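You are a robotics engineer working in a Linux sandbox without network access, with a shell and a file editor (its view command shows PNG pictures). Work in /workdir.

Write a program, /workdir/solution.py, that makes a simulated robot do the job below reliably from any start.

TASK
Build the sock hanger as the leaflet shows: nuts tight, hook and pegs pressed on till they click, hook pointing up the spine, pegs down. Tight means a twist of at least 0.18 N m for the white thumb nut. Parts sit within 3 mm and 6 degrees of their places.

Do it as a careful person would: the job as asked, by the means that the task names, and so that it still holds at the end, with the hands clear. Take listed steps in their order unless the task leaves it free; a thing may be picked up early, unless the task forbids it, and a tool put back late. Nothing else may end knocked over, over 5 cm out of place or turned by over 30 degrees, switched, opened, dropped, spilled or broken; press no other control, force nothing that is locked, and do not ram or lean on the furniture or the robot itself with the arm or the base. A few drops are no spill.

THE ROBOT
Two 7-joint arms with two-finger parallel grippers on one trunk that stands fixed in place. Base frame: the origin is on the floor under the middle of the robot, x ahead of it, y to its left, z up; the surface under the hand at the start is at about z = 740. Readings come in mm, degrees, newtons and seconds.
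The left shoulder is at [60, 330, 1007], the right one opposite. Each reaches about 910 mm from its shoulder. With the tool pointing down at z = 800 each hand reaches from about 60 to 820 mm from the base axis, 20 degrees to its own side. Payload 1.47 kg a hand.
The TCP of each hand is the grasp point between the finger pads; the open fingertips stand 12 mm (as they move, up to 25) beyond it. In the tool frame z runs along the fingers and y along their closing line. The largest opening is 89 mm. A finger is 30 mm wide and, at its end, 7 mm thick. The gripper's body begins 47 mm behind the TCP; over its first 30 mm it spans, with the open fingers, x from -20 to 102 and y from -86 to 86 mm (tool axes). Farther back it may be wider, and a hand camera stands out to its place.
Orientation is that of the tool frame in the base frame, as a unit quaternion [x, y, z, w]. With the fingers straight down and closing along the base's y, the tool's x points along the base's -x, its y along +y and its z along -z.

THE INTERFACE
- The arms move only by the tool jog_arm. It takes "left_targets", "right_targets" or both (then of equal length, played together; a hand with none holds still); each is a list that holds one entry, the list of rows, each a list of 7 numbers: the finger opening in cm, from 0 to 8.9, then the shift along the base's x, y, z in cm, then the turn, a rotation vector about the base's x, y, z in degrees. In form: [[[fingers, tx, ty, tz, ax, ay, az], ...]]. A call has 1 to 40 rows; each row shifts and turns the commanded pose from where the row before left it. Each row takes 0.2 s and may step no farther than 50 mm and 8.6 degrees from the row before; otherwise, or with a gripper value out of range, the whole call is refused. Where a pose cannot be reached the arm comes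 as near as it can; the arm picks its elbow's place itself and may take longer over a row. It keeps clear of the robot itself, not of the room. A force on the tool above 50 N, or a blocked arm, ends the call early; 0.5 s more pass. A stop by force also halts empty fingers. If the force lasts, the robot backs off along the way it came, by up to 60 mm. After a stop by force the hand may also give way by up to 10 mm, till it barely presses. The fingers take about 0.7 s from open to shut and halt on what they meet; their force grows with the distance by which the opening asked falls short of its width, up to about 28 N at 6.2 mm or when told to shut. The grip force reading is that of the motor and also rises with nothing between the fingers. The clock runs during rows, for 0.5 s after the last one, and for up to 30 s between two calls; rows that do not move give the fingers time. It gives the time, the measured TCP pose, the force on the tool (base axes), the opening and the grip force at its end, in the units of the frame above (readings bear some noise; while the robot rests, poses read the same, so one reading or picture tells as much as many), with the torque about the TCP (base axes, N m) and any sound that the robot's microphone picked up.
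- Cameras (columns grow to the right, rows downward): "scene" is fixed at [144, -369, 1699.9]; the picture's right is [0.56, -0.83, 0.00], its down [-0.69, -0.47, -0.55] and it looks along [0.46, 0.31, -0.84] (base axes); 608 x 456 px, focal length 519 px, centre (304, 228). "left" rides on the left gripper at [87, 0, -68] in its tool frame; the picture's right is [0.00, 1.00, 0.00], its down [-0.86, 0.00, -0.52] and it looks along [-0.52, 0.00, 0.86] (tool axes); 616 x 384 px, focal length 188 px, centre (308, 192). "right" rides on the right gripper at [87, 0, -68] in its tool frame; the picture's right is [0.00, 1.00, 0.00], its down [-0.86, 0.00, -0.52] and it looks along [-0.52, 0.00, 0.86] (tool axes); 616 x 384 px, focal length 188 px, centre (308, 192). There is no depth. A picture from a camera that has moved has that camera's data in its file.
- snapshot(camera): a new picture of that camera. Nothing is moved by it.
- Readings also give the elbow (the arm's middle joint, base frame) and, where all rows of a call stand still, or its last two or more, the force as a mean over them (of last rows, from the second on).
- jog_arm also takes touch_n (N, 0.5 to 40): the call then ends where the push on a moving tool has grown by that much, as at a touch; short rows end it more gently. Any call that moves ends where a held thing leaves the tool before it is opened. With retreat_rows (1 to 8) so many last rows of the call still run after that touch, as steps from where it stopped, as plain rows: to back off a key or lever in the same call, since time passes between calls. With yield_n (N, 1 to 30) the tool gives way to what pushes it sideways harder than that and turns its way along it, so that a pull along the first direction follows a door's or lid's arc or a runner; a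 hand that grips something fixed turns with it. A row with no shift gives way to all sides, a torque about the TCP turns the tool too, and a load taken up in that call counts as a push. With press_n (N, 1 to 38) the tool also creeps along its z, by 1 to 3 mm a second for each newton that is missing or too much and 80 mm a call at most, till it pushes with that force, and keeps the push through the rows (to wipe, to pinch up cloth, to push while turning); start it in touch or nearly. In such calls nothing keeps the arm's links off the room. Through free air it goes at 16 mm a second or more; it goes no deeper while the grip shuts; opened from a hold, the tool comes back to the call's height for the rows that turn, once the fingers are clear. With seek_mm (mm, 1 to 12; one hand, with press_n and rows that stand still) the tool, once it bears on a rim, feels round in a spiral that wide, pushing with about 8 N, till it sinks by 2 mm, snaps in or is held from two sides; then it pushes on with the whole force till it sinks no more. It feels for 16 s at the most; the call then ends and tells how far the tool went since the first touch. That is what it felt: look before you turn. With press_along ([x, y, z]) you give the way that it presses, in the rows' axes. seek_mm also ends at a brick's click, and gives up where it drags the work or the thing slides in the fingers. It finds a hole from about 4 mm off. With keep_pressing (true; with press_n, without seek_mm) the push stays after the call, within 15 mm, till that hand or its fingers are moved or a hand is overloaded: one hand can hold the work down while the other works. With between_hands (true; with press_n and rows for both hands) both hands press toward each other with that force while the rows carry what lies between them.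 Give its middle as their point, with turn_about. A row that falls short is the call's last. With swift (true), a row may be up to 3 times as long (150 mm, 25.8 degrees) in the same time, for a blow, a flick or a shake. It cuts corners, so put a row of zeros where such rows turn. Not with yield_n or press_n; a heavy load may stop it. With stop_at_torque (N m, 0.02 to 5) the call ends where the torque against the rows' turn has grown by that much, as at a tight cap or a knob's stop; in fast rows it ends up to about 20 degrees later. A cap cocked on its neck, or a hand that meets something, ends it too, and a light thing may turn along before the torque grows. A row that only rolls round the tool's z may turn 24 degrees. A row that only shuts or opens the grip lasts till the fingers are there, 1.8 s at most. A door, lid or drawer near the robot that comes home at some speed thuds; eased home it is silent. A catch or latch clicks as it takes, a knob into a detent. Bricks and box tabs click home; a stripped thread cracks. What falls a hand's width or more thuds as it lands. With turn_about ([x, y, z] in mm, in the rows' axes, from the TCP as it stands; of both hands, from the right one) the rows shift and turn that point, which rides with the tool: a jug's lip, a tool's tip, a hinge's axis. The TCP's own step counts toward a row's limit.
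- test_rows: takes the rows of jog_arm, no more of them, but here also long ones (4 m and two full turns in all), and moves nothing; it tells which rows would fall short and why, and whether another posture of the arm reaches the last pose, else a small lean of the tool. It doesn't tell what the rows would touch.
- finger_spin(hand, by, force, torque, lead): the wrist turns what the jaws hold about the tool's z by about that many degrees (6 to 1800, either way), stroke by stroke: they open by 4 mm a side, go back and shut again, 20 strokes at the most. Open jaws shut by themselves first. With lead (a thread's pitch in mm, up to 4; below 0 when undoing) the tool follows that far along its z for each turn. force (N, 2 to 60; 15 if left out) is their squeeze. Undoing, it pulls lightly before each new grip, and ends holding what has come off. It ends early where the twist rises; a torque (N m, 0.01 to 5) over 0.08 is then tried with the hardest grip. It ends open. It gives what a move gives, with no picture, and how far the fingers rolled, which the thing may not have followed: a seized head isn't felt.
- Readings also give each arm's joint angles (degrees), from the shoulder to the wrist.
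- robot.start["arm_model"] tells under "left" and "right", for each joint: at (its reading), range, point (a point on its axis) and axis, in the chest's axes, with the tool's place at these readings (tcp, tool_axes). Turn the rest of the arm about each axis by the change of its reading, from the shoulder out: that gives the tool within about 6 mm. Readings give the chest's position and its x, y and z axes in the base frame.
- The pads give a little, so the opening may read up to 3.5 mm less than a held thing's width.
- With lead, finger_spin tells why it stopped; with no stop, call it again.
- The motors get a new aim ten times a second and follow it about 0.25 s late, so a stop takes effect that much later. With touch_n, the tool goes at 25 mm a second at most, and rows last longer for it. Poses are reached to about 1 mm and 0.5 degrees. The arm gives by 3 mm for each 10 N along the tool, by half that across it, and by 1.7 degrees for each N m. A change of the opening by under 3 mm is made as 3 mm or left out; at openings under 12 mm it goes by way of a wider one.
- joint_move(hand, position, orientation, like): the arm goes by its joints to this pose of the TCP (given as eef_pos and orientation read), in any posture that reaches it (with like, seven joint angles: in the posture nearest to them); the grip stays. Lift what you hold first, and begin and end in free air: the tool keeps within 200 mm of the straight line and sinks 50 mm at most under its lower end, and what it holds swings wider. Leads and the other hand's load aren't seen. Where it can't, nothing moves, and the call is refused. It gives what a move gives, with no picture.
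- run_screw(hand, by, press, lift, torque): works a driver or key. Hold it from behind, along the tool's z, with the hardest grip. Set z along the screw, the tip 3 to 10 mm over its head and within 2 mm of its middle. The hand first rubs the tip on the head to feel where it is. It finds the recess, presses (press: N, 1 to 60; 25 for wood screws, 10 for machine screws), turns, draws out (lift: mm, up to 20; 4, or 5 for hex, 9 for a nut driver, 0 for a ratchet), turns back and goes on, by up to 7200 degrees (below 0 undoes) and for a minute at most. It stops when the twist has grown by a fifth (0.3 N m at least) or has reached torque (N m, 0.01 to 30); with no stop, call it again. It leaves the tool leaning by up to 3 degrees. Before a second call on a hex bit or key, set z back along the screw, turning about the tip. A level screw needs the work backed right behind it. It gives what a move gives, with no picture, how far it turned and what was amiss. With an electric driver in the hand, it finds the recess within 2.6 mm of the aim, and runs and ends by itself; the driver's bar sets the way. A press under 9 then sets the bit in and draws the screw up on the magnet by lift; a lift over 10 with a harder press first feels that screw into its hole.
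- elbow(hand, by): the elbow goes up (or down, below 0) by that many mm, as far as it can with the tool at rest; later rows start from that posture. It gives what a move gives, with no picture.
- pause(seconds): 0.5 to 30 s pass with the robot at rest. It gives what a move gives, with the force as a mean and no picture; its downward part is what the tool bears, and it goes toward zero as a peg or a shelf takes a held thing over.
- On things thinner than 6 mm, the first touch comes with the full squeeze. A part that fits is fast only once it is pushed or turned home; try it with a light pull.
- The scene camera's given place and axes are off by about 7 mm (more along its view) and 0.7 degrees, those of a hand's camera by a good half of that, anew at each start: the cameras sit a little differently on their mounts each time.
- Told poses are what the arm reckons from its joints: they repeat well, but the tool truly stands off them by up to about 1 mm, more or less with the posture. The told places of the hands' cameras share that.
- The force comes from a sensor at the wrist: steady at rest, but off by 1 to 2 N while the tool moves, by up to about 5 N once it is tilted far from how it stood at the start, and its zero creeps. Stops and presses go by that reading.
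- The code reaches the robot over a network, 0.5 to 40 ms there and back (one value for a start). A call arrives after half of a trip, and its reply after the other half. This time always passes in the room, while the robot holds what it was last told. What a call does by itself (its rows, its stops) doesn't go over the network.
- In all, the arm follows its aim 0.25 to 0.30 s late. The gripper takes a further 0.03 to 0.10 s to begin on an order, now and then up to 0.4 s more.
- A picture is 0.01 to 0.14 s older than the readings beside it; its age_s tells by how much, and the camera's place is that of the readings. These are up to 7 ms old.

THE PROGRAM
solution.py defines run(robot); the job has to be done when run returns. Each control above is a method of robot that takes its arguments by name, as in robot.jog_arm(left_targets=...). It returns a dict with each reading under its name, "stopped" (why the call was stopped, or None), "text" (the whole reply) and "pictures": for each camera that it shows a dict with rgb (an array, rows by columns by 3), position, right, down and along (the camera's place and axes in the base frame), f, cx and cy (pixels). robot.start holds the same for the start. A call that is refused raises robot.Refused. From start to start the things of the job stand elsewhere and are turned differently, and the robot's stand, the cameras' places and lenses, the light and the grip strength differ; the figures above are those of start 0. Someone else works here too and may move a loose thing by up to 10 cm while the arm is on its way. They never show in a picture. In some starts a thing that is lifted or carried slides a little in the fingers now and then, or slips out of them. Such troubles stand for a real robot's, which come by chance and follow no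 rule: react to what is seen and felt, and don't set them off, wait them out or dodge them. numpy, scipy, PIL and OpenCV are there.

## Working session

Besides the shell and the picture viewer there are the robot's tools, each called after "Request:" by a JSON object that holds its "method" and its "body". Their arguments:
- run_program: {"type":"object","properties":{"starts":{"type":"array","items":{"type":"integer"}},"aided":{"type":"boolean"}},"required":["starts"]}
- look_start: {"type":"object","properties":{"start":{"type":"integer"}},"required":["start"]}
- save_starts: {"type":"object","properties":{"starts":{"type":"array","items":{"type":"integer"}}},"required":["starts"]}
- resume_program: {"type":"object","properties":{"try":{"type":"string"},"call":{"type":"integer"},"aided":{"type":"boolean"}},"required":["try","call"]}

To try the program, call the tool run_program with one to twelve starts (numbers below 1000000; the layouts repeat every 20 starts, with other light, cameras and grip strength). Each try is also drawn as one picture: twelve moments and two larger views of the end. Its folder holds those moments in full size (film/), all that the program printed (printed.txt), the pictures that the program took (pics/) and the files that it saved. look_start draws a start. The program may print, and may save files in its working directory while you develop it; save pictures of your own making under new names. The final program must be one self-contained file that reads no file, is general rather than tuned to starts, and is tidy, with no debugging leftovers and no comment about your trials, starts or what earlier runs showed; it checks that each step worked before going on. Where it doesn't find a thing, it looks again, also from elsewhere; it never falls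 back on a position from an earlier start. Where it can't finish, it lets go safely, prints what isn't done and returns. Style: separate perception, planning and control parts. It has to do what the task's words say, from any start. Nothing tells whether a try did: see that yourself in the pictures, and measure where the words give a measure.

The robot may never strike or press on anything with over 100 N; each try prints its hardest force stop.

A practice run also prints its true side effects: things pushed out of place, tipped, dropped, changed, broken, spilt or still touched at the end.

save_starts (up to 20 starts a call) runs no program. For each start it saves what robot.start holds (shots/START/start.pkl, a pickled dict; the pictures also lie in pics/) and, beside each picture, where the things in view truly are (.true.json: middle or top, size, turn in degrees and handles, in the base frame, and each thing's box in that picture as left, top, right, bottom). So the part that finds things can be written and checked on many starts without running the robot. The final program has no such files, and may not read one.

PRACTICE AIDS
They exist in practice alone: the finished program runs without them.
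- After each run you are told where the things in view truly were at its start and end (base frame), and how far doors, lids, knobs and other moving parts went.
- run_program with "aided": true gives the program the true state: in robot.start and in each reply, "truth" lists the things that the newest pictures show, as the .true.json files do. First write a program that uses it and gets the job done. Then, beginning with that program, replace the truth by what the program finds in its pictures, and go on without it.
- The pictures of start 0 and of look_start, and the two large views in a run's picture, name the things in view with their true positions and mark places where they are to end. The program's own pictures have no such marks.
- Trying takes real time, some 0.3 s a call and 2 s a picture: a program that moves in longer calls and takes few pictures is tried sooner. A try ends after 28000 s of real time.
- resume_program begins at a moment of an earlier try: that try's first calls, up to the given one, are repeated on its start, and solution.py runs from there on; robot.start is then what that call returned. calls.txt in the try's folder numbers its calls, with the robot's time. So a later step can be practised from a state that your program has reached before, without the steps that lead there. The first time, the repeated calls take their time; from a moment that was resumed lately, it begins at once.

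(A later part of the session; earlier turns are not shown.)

Request:
{"method": "run_program", "body": {"starts": [110,111,112,113,114,115,116,117,118,119,126,127]}}

```text
start 110: the program ran to its end; ended at 1239 s after 547 calls; force stops 0; side effects: none; picture: runs/038_start110/film.png
truly, at the start (base frame, mm): white hanger spine middle [608.0, -90.0, 763.0], turned 61.0 degrees; short teal bar middle [509.0, 410.0, 754.0], turned 10.0 degrees; long teal bar middle [503.0, 281.0, 757.0], turned 0.0 degrees; white thumb nut middle [368.0, -5.0, 759.0], turned 87.0 degrees; pink hanger peg middle [793.0, -222.0, 746.0], turned -72.0 degrees; pink hanger peg middle [650.0, -223.0, 756.0], turned -113.0 degrees; pink hanger peg middle [632.0, -456.0, 746.0], turned 167.0 degrees; pink hanger peg middle [627.0, -294.0, 756.0], turned -21.0 degrees; white thumb nut middle [383.0, 165.0, 759.0], turned -169.0 degrees; pink hanger peg middle [345.0, -181.0, 748.0], turned -98.0 degrees; pink hanger peg middle [485.0, -460.0, 746.0], turned 18.0 degrees; pink hanger peg middle [415.0, -292.0, 756.0], turned 129.0 degrees; pink hanger peg middle [559.0, -305.0, 756.0], turned -72.0 degrees; pink hanger peg middle [477.0, -192.0, 756.0], turned 168.0 degrees; pink hanger peg middle [335.0, -296.0, 746.0], turned 155.0 degrees; white hanger hook middle [644.0, 173.0, 758.0], turned 82.0 degrees
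truly, at the end (base frame, mm): white hanger spine middle [509.0, 11.0, 764.0], turned -89.0 degrees; short teal bar middle [530.0, 11.0, 757.0], turned -89.0 degrees; long teal bar middle [441.0, 9.0, 757.0], turned -89.0 degrees; white thumb nut middle [535.0, 11.0, 773.0], turned 32.0 degrees; pink hanger peg middle [408.0, -126.0, 756.0], turned -89.0 degrees; pink hanger peg middle [493.0, 58.0, 756.0], turned -89.0 degrees; pink hanger peg middle [406.0, -27.0, 756.0], turned -89.0 degrees; pink hanger peg middle [497.0, -94.0, 756.0], turned -89.0 degrees; white thumb nut middle [447.0, 10.0, 773.0], turned -126.0 degrees; pink hanger peg middle [407.0, -76.0, 756.0], turned -89.0 degrees; pink hanger peg middle [405.0, 46.0, 756.0], turned -92.0 degrees; pink hanger peg middle [404.0, 93.0, 756.0], turned -89.0 degrees; pink hanger peg middle [496.0, -37.0, 756.0], turned -89.0 degrees; pink hanger peg middle [492.0, 114.0, 756.0], turned -88.0 degrees; pink hanger peg middle [404.0, 143.0, 756.0], turned -90.0 degrees; white hanger hook middle [610.0, 14.0, 758.0], turned -86.0 degrees
peg 5 of the long bar: the fingers did not close on the part
The sock hanger is built.

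start 111: the program ran to its end; ended at 1201 s after 565 calls; force stops 0; side effects: none; picture: runs/038_start111/film.png
truly, at the start (base frame, mm): white hanger spine middle [542.0, 230.0, 763.0], turned -5.0 degrees; short teal bar middle [565.0, 497.0, 757.0], turned 0.0 degrees; long teal bar middle [565.0, 432.0, 757.0], turned 0.0 degrees; white thumb nut middle [401.0, 389.0, 753.0], turned 89.0 degrees; pink hanger peg middle [750.0, -34.0, 746.0], turned -12.0 degrees; pink hanger peg middle [669.0, -89.0, 756.0], turned -90.0 degrees; pink hanger peg middle [702.0, -297.0, 746.0], turned 151.0 degrees; pink hanger peg middle [689.0, -227.0, 756.0], turned 89.0 degrees; white thumb nut middle [450.0, 241.0, 759.0], turned -123.0 degrees; pink hanger peg middle [571.0, -37.0, 756.0], turned -90.0 degrees; pink hanger peg middle [587.0, -271.0, 746.0], turned -101.0 degrees; pink hanger peg middle [395.0, -121.0, 750.0], turned -90.0 degrees; pink hanger peg middle [673.0, -130.0, 756.0], turned 82.0 degrees; pink hanger peg middle [444.0, -14.0, 756.0], turned 134.0 degrees; pink hanger peg middle [476.0, -122.0, 756.0], turned 11.0 degrees; white hanger hook middle [701.0, 311.0, 758.0], turned 37.0 degrees
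truly, at the end (base frame, mm): white hanger spine middle [584.0, -14.0, 764.0], turned -93.0 degrees; short teal bar middle [604.0, -15.0, 757.0], turned -92.0 degrees; long teal bar middle [515.0, -11.0, 757.0], turned -93.0 degrees; white thumb nut middle [522.0, -11.0, 773.0], turned 127.0 degrees; pink hanger peg middle [474.0, -143.0, 756.0], turned -93.0 degrees; pink hanger peg middle [570.0, 34.0, 756.0], turned -92.0 degrees; pink hanger peg middle [484.0, 76.0, 756.0], turned -93.0 degrees; pink hanger peg middle [478.0, -46.0, 756.0], turned -92.0 degrees; white thumb nut middle [610.0, -15.0, 773.0], turned -137.0 degrees; pink hanger peg middle [566.0, -117.0, 756.0], turned -93.0 degrees; pink hanger peg middle [486.0, 125.0, 756.0], turned -93.0 degrees; pink hanger peg middle [476.0, -94.0, 756.0], turned -93.0 degrees; pink hanger peg middle [482.0, 26.0, 756.0], turned -92.0 degrees; pink hanger peg middle [572.0, 90.0, 756.0], turned -91.0 degrees; pink hanger peg middle [567.0, -61.0, 756.0], turned -93.0 degrees; white hanger hook middle [685.0, -18.0, 758.0], turned -93.0 degrees
The sock hanger is built.

start 112: the program ran to its end; ended at 1274 s after 588 calls; force stops 0; side effects: none; picture: runs/038_start112/film.png
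truly, at the start (base frame, mm): white hanger spine middle [610.0, -45.0, 763.0], turned 81.0 degrees; short teal bar middle [504.0, 453.0, 756.0], turned 34.0 degrees; long teal bar middle [565.0, 332.0, 757.0], turned 0.0 degrees; white thumb nut middle [566.0, 243.0, 759.0], turned -16.0 degrees; pink hanger peg middle [742.0, -171.0, 751.0], turned -95.0 degrees; pink hanger peg middle [430.0, -289.0, 756.0], turned -119.0 degrees; pink hanger peg middle [597.0, -395.0, 746.0], turned 129.0 degrees; pink hanger peg middle [563.0, -232.0, 756.0], turned -14.0 degrees; white thumb nut middle [644.0, 15.0, 759.0], turned 136.0 degrees; pink hanger peg middle [554.0, -118.0, 756.0], turned -134.0 degrees; pink hanger peg middle [666.0, -225.0, 756.0], turned -171.0 degrees; pink hanger peg middle [672.0, -351.0, 750.0], turned 43.0 degrees; pink hanger peg middle [524.0, -346.0, 751.0], turned -145.0 degrees; pink hanger peg middle [473.0, -137.0, 756.0], turned -90.0 degrees; pink hanger peg middle [398.0, -232.0, 752.0], turned 108.0 degrees; white hanger hook middle [585.0, 138.0, 758.0], turned 3.0 degrees
truly, at the end (base frame, mm): white hanger spine middle [558.0, -50.0, 764.0], turned -91.0 degrees; short teal bar middle [578.0, -50.0, 757.0], turned -92.0 degrees; long teal bar middle [489.0, -48.0, 757.0], turned -92.0 degrees; white thumb nut middle [496.0, -48.0, 773.0], turned -110.0 degrees; pink hanger peg middle [451.0, -132.0, 756.0], turned -92.0 degrees; pink hanger peg middle [458.0, 87.0, 756.0], turned -92.0 degrees; pink hanger peg middle [455.0, -9.0, 756.0], turned -96.0 degrees; pink hanger peg middle [544.0, -1.0, 756.0], turned -92.0 degrees; white thumb nut middle [584.0, -50.0, 773.0], turned 49.0 degrees; pink hanger peg middle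 [546.0, 55.0, 756.0], turned -91.0 degrees; pink hanger peg middle [541.0, -96.0, 756.0], turned -94.0 degrees; pink hanger peg middle [450.0, -181.0, 756.0], turned -93.0 degrees; pink hanger peg middle [457.0, 38.0, 756.0], turned -92.0 degrees; pink hanger peg middle [539.0, -153.0, 756.0], turned -92.0 degrees; pink hanger peg middle [453.0, -83.0, 756.0], turned -92.0 degrees; white hanger hook middle [659.0, -52.0, 758.0], turned -91.0 degrees
short bar: the left hand was stopped in row 8 (left hand): the held thing left the tool; the commanded pose is now the measured one
long bar: the left hand was stopped in row 9 (left hand): the held thing left the tool; the commanded pose is now the measured one
long bar: the part has shifted in the fingers
peg 3 of the long bar: the right hand was stopped in row 3 (right hand): the held thing left the tool; the commanded pose is now the measured one
peg 4 of the long bar: the fingers met something on their way down
The sock hanger is built.

start 113: the program ran to its end; ended at 1184 s after 497 calls; force stops 0; side effects: none; picture: runs/038_start113/film.png
truly, at the start (base frame, mm): white hanger spine middle [591.0, -23.0, 763.0], turned 100.0 degrees; short teal bar middle [621.0, 356.0, 757.0], turned -1.0 degrees; long teal bar middle [620.0, 291.0, 757.0], turned -1.0 degrees; white thumb nut middle [582.0, 144.0, 759.0], turned 106.0 degrees; pink hanger peg middle [887.0, -321.0, 746.0], turned 154.0 degrees; pink hanger peg middle [550.0, -298.0, 756.0], turned -150.0 degrees; pink hanger peg middle [672.0, -443.0, 746.0], turned 161.0 degrees; pink hanger peg middle [740.0, -430.0, 746.0], turned -25.0 degrees; white thumb nut middle [533.0, 86.0, 759.0], turned -137.0 degrees; pink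 hanger peg middle [621.0, -179.0, 756.0], turned -91.0 degrees; pink hanger peg middle [558.0, -450.0, 746.0], turned 84.0 degrees; pink hanger peg middle [708.0, -267.0, 756.0], turned -177.0 degrees; pink hanger peg middle [476.0, -317.0, 756.0], turned 86.0 degrees; pink hanger peg middle [501.0, -172.0, 756.0], turned -138.0 degrees; pink hanger peg middle [465.0, -249.0, 756.0], turned 139.0 degrees; white hanger hook middle [699.0, 139.0, 758.0], turned -97.0 degrees
truly, at the end (base frame, mm): white hanger spine middle [601.0, -3.0, 764.0], turned -92.0 degrees; short teal bar middle [621.0, -4.0, 757.0], turned -91.0 degrees; long teal bar middle [534.0, -1.0, 757.0], turned -92.0 degrees; white thumb nut middle [627.0, -4.0, 773.0], turned 74.0 degrees; pink hanger peg middle [493.0, -133.0, 756.0], turned -92.0 degrees; pink hanger peg middle [584.0, -107.0, 756.0], turned -91.0 degrees; pink hanger peg middle [500.0, 38.0, 756.0], turned -95.0 degrees; pink hanger peg middle [502.0, 86.0, 756.0], turned -93.0 degrees; white thumb nut middle [539.0, -1.0, 773.0], turned -78.0 degrees; pink hanger peg middle [588.0, 101.0, 756.0], turned -91.0 degrees; pink hanger peg middle [495.0, -84.0, 756.0], turned -93.0 degrees; pink hanger peg middle [585.0, -50.0, 756.0], turned -92.0 degrees; pink hanger peg middle [497.0, -36.0, 756.0], turned -92.0 degrees; pink hanger peg middle [587.0, 44.0, 756.0], turned -89.0 degrees; pink hanger peg middle [503.0, 135.0, 756.0], turned -92.0 degrees; white hanger hook middle [702.0, -4.0, 758.0], turned -88.0 degrees
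The sock hanger is built.

start 114: the program ran to its end; ended at 1362 s after 601 calls; force stops 0; side effects: none; picture: runs/038_start114/film.png
truly, at the start (base frame, mm): white hanger spine middle [605.0, 182.0, 763.0], turned 1.0 degrees; short teal bar middle [543.0, 434.0, 757.0], turned 12.0 degrees; long teal bar middle [465.0, 332.0, 757.0], turned 0.0 degrees; white thumb nut middle [315.0, 276.0, 759.0], turned 31.0 degrees; pink hanger peg middle [698.0, -282.0, 746.0], turned 43.0 degrees; pink hanger peg middle [372.0, -321.0, 756.0], turned -34.0 degrees; pink hanger peg middle [602.0, -387.0, 746.0], turned 107.0 degrees; pink hanger peg middle [600.0, -296.0, 756.0], turned 147.0 degrees; white thumb nut middle [365.0, 212.0, 759.0], turned 36.0 degrees; pink hanger peg middle [313.0, -127.0, 756.0], turned -176.0 degrees; pink hanger peg middle [297.0, -304.0, 748.0], turned -90.0 degrees; pink hanger peg middle [464.0, -190.0, 756.0], turned -92.0 degrees; pink hanger peg middle [369.0, -243.0, 756.0], turned -35.0 degrees; pink hanger peg middle [483.0, -120.0, 756.0], turned 149.0 degrees; pink hanger peg middle [452.0, -405.0, 746.0], turned 39.0 degrees; white hanger hook middle [468.0, 174.0, 758.0], turned 63.0 degrees
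truly, at the end (base frame, mm): white hanger spine middle [451.0, -3.0, 764.0], turned -88.0 degrees; short teal bar middle [471.0, -2.0, 757.0], turned -87.0 degrees; long teal bar middle [383.0, -5.0, 757.0], turned -88.0 degrees; white thumb nut middle [389.0, -5.0, 773.0], turned 113.0 degrees; pink hanger peg middle [343.0, 128.0, 756.0], turned -89.0 degrees; pink hanger peg middle [442.0, -107.0, 756.0], turned -87.0 degrees; pink hanger peg middle [349.0, -42.0, 756.0], turned -89.0 degrees; pink hanger peg middle [345.0, 79.0, 756.0], turned -88.0 degrees; white thumb nut middle [477.0, -2.0, 773.0], turned 50.0 degrees; pink hanger peg middle [351.0, -91.0, 756.0], turned -88.0 degrees; pink hanger peg middle [353.0, -140.0, 756.0], turned -89.0 degrees; pink hanger peg middle [433.0, 45.0, 756.0], turned -88.0 degrees; pink hanger peg middle [439.0, -52.0, 756.0], turned -86.0 degrees; pink hanger peg middle [430.0, 100.0, 756.0], turned -87.0 degrees; pink hanger peg middle [346.0, 30.0, 756.0], turned -88.0 degrees; white hanger hook middle [552.0, 1.0, 758.0], turned -88.0 degrees
hook: the right hand was stopped in row 14 (right hand): the held thing left the tool; the commanded pose is now the measured one
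peg 4 of the short bar: the right hand was stopped in row 4 (right hand): the held thing left the tool; the commanded pose is now the measured one
peg 2 of the long bar: the part has shifted in the fingers
The sock hanger is built.

start 115: the program ran to its end; ended at 1342 s after 630 calls; force stops 0; side effects: none; picture: runs/038_start115/film.png
truly, at the start (base frame, mm): white hanger spine middle [666.0, 134.0, 763.0], turned -114.0 degrees; short teal bar middle [538.0, 541.0, 757.0], turned -20.0 degrees; long teal bar middle [565.0, 432.0, 757.0], turned 0.0 degrees; white thumb nut middle [414.0, 91.0, 759.0], turned -166.0 degrees; pink hanger peg middle [729.0, 17.0, 752.0], turned -14.0 degrees; pink hanger peg middle [669.0, -89.0, 756.0], turned -90.0 degrees; pink hanger peg middle [517.0, -248.0, 746.0], turned -82.0 degrees; pink hanger peg middle [671.0, -248.0, 751.0], turned -38.0 degrees; white thumb nut middle [639.0, 239.0, 759.0], turned -94.0 degrees; pink hanger peg middle [571.0, -37.0, 756.0], turned -90.0 degrees; pink hanger peg middle [436.0, -178.0, 756.0], turned -167.0 degrees; pink hanger peg middle [397.0, -105.0, 748.0], turned -103.0 degrees; pink hanger peg middle [661.0, -157.0, 756.0], turned -19.0 degrees; pink hanger peg middle [480.0, -21.0, 756.0], turned 14.0 degrees; pink hanger peg middle [578.0, -232.0, 756.0], turned -26.0 degrees; white hanger hook middle [429.0, 256.0, 758.0], turned 122.0 degrees
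truly, at the end (base frame, mm): white hanger spine middle [553.0, 1.0, 764.0], turned -89.0 degrees; short teal bar middle [574.0, 2.0, 757.0], turned -88.0 degrees; long teal bar middle [485.0, -1.0, 757.0], turned -88.0 degrees; white thumb nut middle [579.0, 2.0, 773.0], turned -117.0 degrees; pink hanger peg middle [449.0, 34.0, 756.0], turned -88.0 degrees; pink hanger peg middle [537.0, 49.0, 756.0], turned -89.0 degrees; pink hanger peg middle [451.0, -36.0, 756.0], turned -93.0 degrees; pink hanger peg middle [447.0, 84.0, 756.0], turned -91.0 degrees; white thumb nut middle [491.0, 0.0, 773.0], turned -115.0 degrees; pink hanger peg middle [536.0, 105.0, 756.0], turned -89.0 degrees; pink hanger peg middle [446.0, 133.0, 756.0], turned -90.0 degrees; pink hanger peg middle [454.0, -136.0, 756.0], turned -89.0 degrees; pink hanger peg middle [540.0, -47.0, 756.0], turned -88.0 degrees; pink hanger peg middle [541.0, -103.0, 756.0], turned -88.0 degrees; pink hanger peg middle [452.0, -87.0, 756.0], turned -88.0 degrees; white hanger hook middle [654.0, 4.0, 758.0], turned -88.0 degrees
long bar: the left hand was stopped in row 4 (left hand): the held thing left the tool; the commanded pose is now the measured one
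hook: the left hand was stopped in row 11 (left hand): the held thing left the tool; the commanded pose is now the measured one
The sock hanger is built.

start 116: the program ran to its end; ended at 1396 s after 605 calls; force stops 0; side effects: none; picture: runs/038_start116/film.png
truly, at the start (base frame, mm): white hanger spine middle [570.0, -148.0, 763.0], turned 66.0 degrees; short teal bar middle [581.0, 307.0, 757.0], turned 0.0 degrees; long teal bar middle [581.0, 242.0, 757.0], turned 0.0 degrees; white thumb nut middle [601.0, 11.0, 759.0], turned -72.0 degrees; pink hanger peg middle [680.0, -228.0, 756.0], turned -90.0 degrees; pink hanger peg middle [601.0, -412.0, 756.0], turned -8.0 degrees; pink hanger peg middle [488.0, -378.0, 756.0], turned -99.0 degrees; pink hanger peg middle [499.0, -439.0, 748.0], turned 27.0 degrees; white thumb nut middle [488.0, 18.0, 759.0], turned -118.0 degrees; pink hanger peg middle [582.0, -227.0, 756.0], turned -90.0 degrees; pink hanger peg middle [564.0, -401.0, 756.0], turned -1.0 degrees; pink hanger peg middle [661.0, -494.0, 746.0], turned -152.0 degrees; pink hanger peg middle [487.0, -338.0, 756.0], turned -93.0 degrees; pink hanger peg middle [484.0, -226.0, 756.0], turned -90.0 degrees; pink hanger peg middle [696.0, -380.0, 756.0], turned 96.0 degrees; white hanger hook middle [654.0, 130.0, 758.0], turned 166.0 degrees
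truly, at the end (base frame, mm): white hanger spine middle [571.0, -13.0, 764.0], turned -93.0 degrees; short teal bar middle [591.0, -13.0, 757.0], turned -93.0 degrees; long teal bar middle [503.0, -9.0, 757.0], turned -93.0 degrees; white thumb nut middle [597.0, -14.0, 773.0], turned -16.0 degrees; pink hanger peg middle [466.0, -42.0, 756.0], turned -96.0 degrees; pink hanger peg middle [473.0, 78.0, 756.0], turned -93.0 degrees; pink hanger peg middle [550.0, -114.0, 756.0], turned -95.0 degrees; pink hanger peg middle [461.0, -141.0, 756.0], turned -92.0 degrees; white thumb nut middle [509.0, -9.0, 773.0], turned 42.0 degrees; pink hanger peg middle [562.0, 93.0, 756.0], turned -94.0 degrees; pink hanger peg middle [476.0, 127.0, 756.0], turned -94.0 degrees; pink hanger peg middle [470.0, 30.0, 756.0], turned -96.0 degrees; pink hanger peg middle [553.0, -59.0, 756.0], turned -93.0 degrees; pink hanger peg middle [559.0, 37.0, 756.0], turned -94.0 degrees; pink hanger peg middle [463.0, -93.0, 756.0], turned -91.0 degrees; white hanger hook middle [672.0, -16.0, 758.0], turned -89.0 degrees
spine: the right hand was stopped in row 3 (right hand): the held thing left the tool; the commanded pose is now the measured one
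peg 6 of the long bar: the fingers did not close on the part
The sock hanger is built.

start 117: the program ran to its end; ended at 1420 s after 626 calls; force stops 0; side effects: none; picture: runs/038_start117/film.png
truly, at the start (base frame, mm): white hanger spine middle [438.0, 252.0, 763.0], turned -179.0 degrees; short teal bar middle [414.0, 531.0, 757.0], turned 18.0 degrees; long teal bar middle [465.0, 432.0, 757.0], turned 0.0 degrees; white thumb nut middle [332.0, 147.0, 759.0], turned 30.0 degrees; pink hanger peg middle [615.0, 201.0, 756.0], turned 44.0 degrees; pink hanger peg middle [472.0, -286.0, 746.0], turned -37.0 degrees; pink hanger peg middle [576.0, -321.0, 746.0], turned -133.0 degrees; pink hanger peg middle [521.0, -173.0, 756.0], turned 91.0 degrees; white thumb nut middle [350.0, 242.0, 759.0], turned 163.0 degrees; pink hanger peg middle [421.0, -20.0, 756.0], turned -97.0 degrees; pink hanger peg middle [387.0, -217.0, 756.0], turned 22.0 degrees; pink hanger peg middle [309.0, -133.0, 756.0], turned -63.0 degrees; pink hanger peg middle [391.0, -126.0, 756.0], turned -100.0 degrees; pink hanger peg middle [313.0, -36.0, 756.0], turned -5.0 degrees; pink hanger peg middle [528.0, -224.0, 756.0], turned -91.0 degrees; white hanger hook middle [516.0, 85.0, 758.0], turned 132.0 degrees
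truly, at the end (base frame, mm): white hanger spine middle [458.0, -7.0, 764.0], turned -87.0 degrees; short teal bar middle [478.0, -5.0, 757.0], turned -88.0 degrees; long teal bar middle [390.0, -10.0, 757.0], turned -88.0 degrees; white thumb nut middle [484.0, -6.0, 773.0], turned -14.0 degrees; pink hanger peg middle [358.0, -97.0, 756.0], turned -85.0 degrees; pink hanger peg middle [350.0, 123.0, 756.0], turned -88.0 degrees; pink hanger peg middle [351.0, 73.0, 756.0], turned -87.0 degrees; pink hanger peg middle [353.0, 25.0, 756.0], turned -88.0 degrees; white thumb nut middle [396.0, -10.0, 773.0], turned 15.0 degrees; pink hanger peg middle [438.0, 97.0, 756.0], turned -88.0 degrees; pink hanger peg middle [447.0, -110.0, 756.0], turned -90.0 degrees; pink hanger peg middle [360.0, -145.0, 756.0], turned -88.0 degrees; pink hanger peg middle [441.0, 42.0, 756.0], turned -89.0 degrees; pink hanger peg middle [356.0, -47.0, 756.0], turned -88.0 degrees; pink hanger peg middle [445.0, -54.0, 756.0], turned -90.0 degrees; white hanger hook middle [559.0, -1.0, 758.0], turned -86.0 degrees
The sock hanger is built.

start 118: the program ran to its end; ended at 1945 s after 936 calls; force stops 0; side effects: none; picture: runs/038_start118/film.png
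truly, at the start (base frame, mm): white hanger spine middle [440.0, -6.0, 763.0], turned -8.0 degrees; short teal bar middle [523.0, 298.0, 757.0], turned -177.0 degrees; long teal bar middle [565.0, 232.0, 757.0], turned 0.0 degrees; white thumb nut middle [566.0, -22.0, 759.0], turned -22.0 degrees; pink hanger peg middle [705.0, -212.0, 756.0], turned 64.0 degrees; pink hanger peg middle [631.0, -306.0, 756.0], turned -91.0 degrees; pink hanger peg middle [571.0, -512.0, 746.0], turned 61.0 degrees; pink hanger peg middle [415.0, -344.0, 756.0], turned 21.0 degrees; white thumb nut middle [630.0, 24.0, 759.0], turned 33.0 degrees; pink hanger peg middle [499.0, -214.0, 756.0], turned 1.0 degrees; pink hanger peg middle [495.0, -440.0, 754.0], turned -4.0 degrees; pink hanger peg middle [665.0, -504.0, 746.0], turned -177.0 degrees; pink hanger peg middle [687.0, -397.0, 756.0], turned 106.0 degrees; pink hanger peg middle [391.0, -237.0, 751.0], turned 97.0 degrees; pink hanger peg middle [568.0, -254.0, 756.0], turned -56.0 degrees; white hanger hook middle [586.0, -117.0, 758.0], turned 68.0 degrees
truly, at the end (base frame, mm): white hanger spine middle [554.0, 0.0, 764.0], turned -91.0 degrees; short teal bar middle [574.0, 0.0, 757.0], turned -91.0 degrees; long teal bar middle [486.0, 0.0, 757.0], turned -90.0 degrees; white thumb nut middle [580.0, 0.0, 773.0], turned 88.0 degrees; pink hanger peg middle [538.0, -103.0, 756.0], turned -91.0 degrees; pink hanger peg middle [538.0, -47.0, 756.0], turned -91.0 degrees; pink hanger peg middle [451.0, -36.0, 756.0], turned -89.0 degrees; pink hanger peg middle [451.0, -134.0, 756.0], turned -89.0 degrees; white thumb nut middle [492.0, 1.0, 773.0], turned -76.0 degrees; pink hanger peg middle [540.0, 105.0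, 756.0], turned -91.0 degrees; pink hanger peg middle [468.0, -73.0, 761.0], turned -164.0 degrees; pink hanger peg middle [452.0, 134.0, 756.0], turned -91.0 degrees; pink hanger peg middle [451.0, 38.0, 756.0], turned -93.0 degrees; pink hanger peg middle [452.0, 85.0, 756.0], turned -89.0 degrees; pink hanger peg middle [539.0, 49.0, 756.0], turned -91.0 degrees; white hanger hook middle [656.0, -1.0, 758.0], turned -90.0 degrees
spine: the left hand was stopped in row 3 (left hand): the held thing left the tool; the commanded pose is now the measured one
hook: the right hand was stopped in row 9 (right hand): the held thing left the tool; the commanded pose is now the measured one
peg 4 of the long bar: the right hand was stopped in row 14 (right hand): the held thing left the tool; the commanded pose is now the measured one
peg 4 of the long bar: the seat is not to be seen or not free
peg 4 of the long bar: the seat is not to be seen or not free
peg 4 of the long bar: the seat is not to be seen or not free
peg 4 of the long bar: the seat is not to be seen or not free
peg 4 of the long bar: the seat is not to be seen or not free
peg 5 of the long bar: the right hand was stopped in row 22 (right hand): the held thing left the tool; the commanded pose is now the measured one
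peg 5 of the long bar: the right hand was stopped in row 4 (right hand): the held thing left the tool; the commanded pose is now the measured one
peg 5 of the long bar: the right hand falls short
peg 5 of the long bar: the seat is not to be seen or not free
peg 5 of the long bar: the seat is not to be seen or not free
peg 5 of the long bar: the seat is not to be seen or not free
peg 5 of the long bar: the seat is not to be seen or not free
peg 5 of the long bar: the seat is not to be seen or not free
peg 5 of the long bar: the seat is not to be seen or not free
peg 5 of the long bar: the seat is not to be seen or not free
Not done: peg 5 of the long bar

start 119: the program ran to its end; ended at 2545 s after 1464 calls; force stops 0; side effects: none; picture: runs/038_start119/film.png
truly, at the start (base frame, mm): white hanger spine middle [736.0, 257.0, 763.0], turned 44.0 degrees; short teal bar middle [715.0, 507.0, 756.0], turned 25.0 degrees; long teal bar middle [625.0, 392.0, 757.0], turned -1.0 degrees; white thumb nut middle [521.0, 262.0, 759.0], turned 134.0 degrees; pink hanger peg middle [769.0, -68.0, 756.0], turned 24.0 degrees; pink hanger peg middle [721.0, -131.0, 756.0], turned -91.0 degrees; pink hanger peg middle [720.0, -183.0, 756.0], turned -91.0 degrees; pink hanger peg middle [618.0, -162.0, 756.0], turned 87.0 degrees; white thumb nut middle [456.0, 295.0, 751.0], turned -146.0 degrees; pink hanger peg middle [624.0, -77.0, 756.0], turned -91.0 degrees; pink hanger peg middle [608.0, -118.0, 756.0], turned 85.0 degrees; pink hanger peg middle [560.0, -359.0, 746.0], turned 26.0 degrees; pink hanger peg middle [633.0, -338.0, 746.0], turned 5.0 degrees; pink hanger peg middle [499.0, -70.0, 756.0], turned -95.0 degrees; pink hanger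 peg middle [517.0, -257.0, 756.0], turned 168.0 degrees; white hanger hook middle [553.0, 28.0, 758.0], turned -12.0 degrees
truly, at the end (base frame, mm): white hanger spine middle [662.0, -24.0, 764.0], turned -104.0 degrees; short teal bar middle [682.0, -28.0, 757.0], turned -104.0 degrees; long teal bar middle [597.0, -7.0, 757.0], turned -105.0 degrees; white thumb nut middle [688.0, -30.0, 773.0], turned -5.0 degrees; pink hanger peg middle [599.0, -180.0, 756.0], turned -75.0 degrees; pink hanger peg middle [721.0, -131.0, 756.0], turned -91.0 degrees; pink hanger peg middle [721.0, -183.0, 756.0], turned -91.0 degrees; pink hanger peg middle [496.0, 30.0, 756.0], turned -166.0 degrees; white thumb nut middle [602.0, -8.0, 773.0], turned 156.0 degrees; pink hanger peg middle [630.0, -225.0, 756.0], turned -90.0 degrees; pink hanger peg middle [514.0, -166.0, 756.0], turned -141.0 degrees; pink hanger peg middle [560.0, -359.0, 746.0], turned 26.0 degrees; pink hanger peg middle [633.0, -338.0, 746.0], turned 5.0 degrees; pink hanger peg middle [499.0, -70.0, 756.0], turned -95.0 degrees; pink hanger peg middle [518.0, -257.0, 756.0], turned 168.0 degrees; white hanger hook middle [684.0, 193.0, 758.0], turned -43.0 degrees
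spine: the left hand was stopped in row 3 (left hand): the held thing left the tool; the commanded pose is now the measured one
short bar: the part does not go on
short bar: the part does not go on
short bar: the seat is not to be seen or not free
short bar: the seat is not to be seen or not free
short bar: the left hand was stopped in row 3 (left hand): the held thing left the tool; the commanded pose is now the measured one
short bar: the part does not go on
short bar: the part does not go on
hook: the left hand was stopped in row 3 (left hand): the held thing left the tool; the commanded pose is now the measured one
hook: no part gets to the seat
hook: the left hand was stopped in row 3 (left hand): the held thing left the tool; the commanded pose is now the measured one
hook: no part gets to the seat
hook: the left hand was stopped in row 3 (left hand): the held thing left the tool; the commanded pose is now the measured one
hook: no part gets to the seat
hook: no part gets to the seat
hook: the left hand was stopped in row 3 (left hand): the held thing left the tool; the commanded pose is now the measured one
hook: no part gets to the seat
hook: the left hand was stopped in row 2 (left hand): the held thing left the tool; the commanded pose is now the measured one
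Not done: hook, peg 1 of the short bar, peg 2 of the short bar, peg 3 of the short bar, peg 4 of the short bar, peg 1 of the long bar, peg 2 of the long bar, peg 3 of the long bar, peg 4 of the long bar, peg 5 of the long bar, peg 6 of the long bar

start 126: the program ran to its end; ended at 1519 s after 629 calls; force stops 0; side effects: none; picture: runs/038_start126/film.png
truly, at the start (base frame, mm): white hanger spine middle [678.0, 151.0, 763.0], turned 26.0 degrees; short teal bar middle [613.0, 419.0, 757.0], turned -24.0 degrees; long teal bar middle [436.0, 252.0, 755.0], turned 94.0 degrees; white thumb nut middle [543.0, 136.0, 759.0], turned 130.0 degrees; pink hanger peg middle [766.0, -63.0, 756.0], turned 104.0 degrees; pink hanger peg middle [720.0, -204.0, 756.0], turned -173.0 degrees; pink hanger peg middle [701.0, -417.0, 746.0], turned -65.0 degrees; pink hanger peg middle [496.0, -394.0, 746.0], turned -94.0 degrees; white thumb nut middle [702.0, 312.0, 759.0], turned -107.0 degrees; pink hanger peg middle [568.0, -119.0, 756.0], turned 9.0 degrees; pink hanger peg middle [486.0, -246.0, 756.0], turned 177.0 degrees; pink hanger peg middle [539.0, -277.0, 756.0], turned -13.0 degrees; pink hanger peg middle [616.0, -273.0, 756.0], turned 89.0 degrees; pink hanger peg middle [458.0, -119.0, 755.0], turned -116.0 degrees; pink hanger peg middle [647.0, -142.0, 756.0], turned -63.0 degrees; white hanger hook middle [553.0, -28.0, 758.0], turned 79.0 degrees
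truly, at the end (base frame, mm): white hanger spine middle [615.0, 13.0, 764.0], turned -94.0 degrees; short teal bar middle [635.0, 12.0, 757.0], turned -94.0 degrees; long teal bar middle [548.0, 19.0, 757.0], turned -95.0 degrees; white thumb nut middle [641.0, 11.0, 773.0], turned 91.0 degrees; pink hanger peg middle [501.0, -111.0, 756.0], turned -95.0 degrees; pink hanger peg middle [597.0, -33.0, 756.0], turned -95.0 degrees; pink hanger peg middle [516.0, 58.0, 756.0], turned -95.0 degrees; pink hanger peg middle [520.0, 107.0, 756.0], turned -95.0 degrees; white thumb nut middle [554.0, 18.0, 773.0], turned -131.0 degrees; pink hanger peg middle [603.0, 61.0, 756.0], turned -92.0 degrees; pink hanger peg middle [524.0, 155.0, 756.0], turned -95.0 degrees; pink hanger peg middle [593.0, -89.0, 756.0], turned -95.0 degrees; pink hanger peg middle [510.0, -14.0, 756.0], turned -95.0 degrees; pink hanger peg middle [505.0, -63.0, 756.0], turned -94.0 degrees; pink hanger peg middle [607.0, 118.0, 756.0], turned -93.0 degrees; white hanger hook middle [716.0, 5.0, 758.0], turned -95.0 degrees
short bar: the part does not go on
The sock hanger is built.

start 127: the program ran to its end; ended at 1194 s after 533 calls; force stops 0; side effects: none; picture: runs/038_start127/film.png
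truly, at the start (base frame, mm): white hanger spine middle [617.0, -94.0, 763.0], turned 101.0 degrees; short teal bar middle [555.0, 357.0, 756.0], turned -33.0 degrees; long teal bar middle [565.0, 232.0, 757.0], turned 0.0 degrees; white thumb nut middle [668.0, 13.0, 759.0], turned -53.0 degrees; pink hanger peg middle [717.0, -210.0, 756.0], turned -90.0 degrees; pink hanger peg middle [669.0, -289.0, 756.0], turned -90.0 degrees; pink hanger peg middle [486.0, -341.0, 756.0], turned -10.0 degrees; pink hanger peg middle [660.0, -349.0, 756.0], turned 76.0 degrees; white thumb nut middle [429.0, 29.0, 759.0], turned 81.0 degrees; pink hanger peg middle [586.0, -232.0, 756.0], turned 92.0 degrees; pink hanger peg middle [593.0, -343.0, 756.0], turned -173.0 degrees; pink hanger peg middle [471.0, -485.0, 746.0], turned 129.0 degrees; pink hanger peg middle [428.0, -274.0, 756.0], turned -85.0 degrees; pink hanger peg middle [473.0, -237.0, 756.0], turned -90.0 degrees; pink hanger peg middle [650.0, -476.0, 746.0], turned 51.0 degrees; white hanger hook middle [512.0, 43.0, 758.0], turned -156.0 degrees
truly, at the end (base frame, mm): white hanger spine middle [557.0, -1.0, 764.0], turned -91.0 degrees; short teal bar middle [576.0, -1.0, 757.0], turned -90.0 degrees; long teal bar middle [488.0, 0.0, 757.0], turned -91.0 degrees; white thumb nut middle [583.0, -1.0, 773.0], turned -96.0 degrees; pink hanger peg middle [452.0, -35.0, 756.0], turned -92.0 degrees; pink hanger peg middle [541.0, 47.0, 756.0], turned -91.0 degrees; pink hanger peg middle [456.0, 135.0, 756.0], turned -92.0 degrees; pink hanger peg middle [451.0, -85.0, 756.0], turned -91.0 degrees; white thumb nut middle [495.0, 0.0, 773.0], turned 150.0 degrees; pink hanger peg middle [454.0,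 37.0, 756.0], turned -91.0 degrees; pink hanger peg middle [541.0, -49.0, 756.0], turned -90.0 degrees; pink hanger peg middle [455.0, 85.0, 756.0], turned -91.0 degrees; pink hanger peg middle [541.0, -105.0, 756.0], turned -90.0 degrees; pink hanger peg middle [542.0, 103.0, 756.0], turned -90.0 degrees; pink hanger peg middle [450.0, -134.0, 756.0], turned -91.0 degrees; white hanger hook middle [658.0, -2.0, 758.0], turned -91.0 degrees
The sock hanger is built.
```

```bash
cd /workdir; for s in 118 119; do ls runs/038_start$s/pics | grep png | tr '\n' ' ' | sed 's/_left.png/L/g; s/_right.png/R/g'; echo; done
```

```text
000L 000R 000_scene.png 008L 011L 013L 018L 021R 023R 026R 028R 037R 039R 042R 044R 048L 051L 053L 056L 059L 061L 064L 067L 081L 083L 086L 088L 094L 098R 111R 113R 128L 135L 140L 143L 149L 155L 157L 159L 161L 164L 170L 178L 184L 201L 203L 205L 207L 210L 216L 221L 227L 246L 252L 260L 269L 278L 285L 293L 301L 312R 319L 327L 336L 345L 348R 356R 358R 360R 364R 366R 378R 384R 390R 401R 408R 415R 427R 433R 439R 450R 456R 463R 473R 475R 477R 479R 485R 490R 501R 507R 512R 522R 526R 528R 530R 542R 548R 554R 565R 576R 583R 590R 601R 605R 607R 609R 616R 620R 631R 637R 644R 646R 652R 660R 662R 668R 675R 677R 683R 690R 692R 698R 705R 707R 714R 721R 731R 738R 740R 742R 746R 748R 750R 752R 757R 763R 765R 767R 771R 773R 786R 788R 790R 792R 805R 811R 822R 824R 826R 828R 830R 836R 843R 845R 847R 849R 851R 857R 864R 867R 869R 871R 873R 880R 887R 889R 891R 893R 895R 901R 908R 910R 912R 914R 916R 922R 930R 932R 934R 936R 938R 944R 951R 953R 955R 957R 959R 965R 972R 974R 980R 987R 
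000L 000R 000_scene.png 006L 011L 015L 018L 021R 026R 031R 033R 042R 044R 047R 049R 053L 056L 058L 061L 064L 069L 072L 083L 087R 1010L 1021L 1032L 103L 1043L 1057L 1068L 106L 1079L 1091L 1102L 110L 1113L 1123L 1125L 1137L 113L 1148L 1159L 1170L 1181L 1192L 1203L 1215L 1226L 1237L 1248L 1258L 125L 1260L 1265L 1267L 1269L 1283L 1295L 1306L 1317L 1328L 132L 1339L 1350L 1361L 1372L 1386L 1396L 1398L 1409L 141L 1420L 1431L 1442L 1453L 1464L 1475L 1487L 1498L 1509L 1520L 1528L 153L 155L 162L 169L 181L 183L 190L 192L 199L 202R 215L 222L 229L 235L 237L 242L 245L 247L 251L 253L 262L 268L 271L 284L 286L 292L 299L 301L 313L 315L 321L 323L 330L 332L 337L 342L 357R 372L 378L 383L 385L 387L 390L 392L 406R 410R 413R 415R 421R 426R 432R 447R 451L 453L 455L 457L 468L 470L 472L 474L 481L 486L 494L 514R 518R 521L 525R 527R 539L 550L 555L 557L 569L 580L 591L 602L 613L 627L 638L 649L 660L 672L 683L 693L 695L 706L 717L 729L 740L 751L 756L 758L 769L 780L 792L 804L 815L 826L 837L 848L 860L 871L 884L 894L 896L 907L 919L 930L 941L 952L 963L 974L 986L 991L 993L 995L 997L 999L 
```

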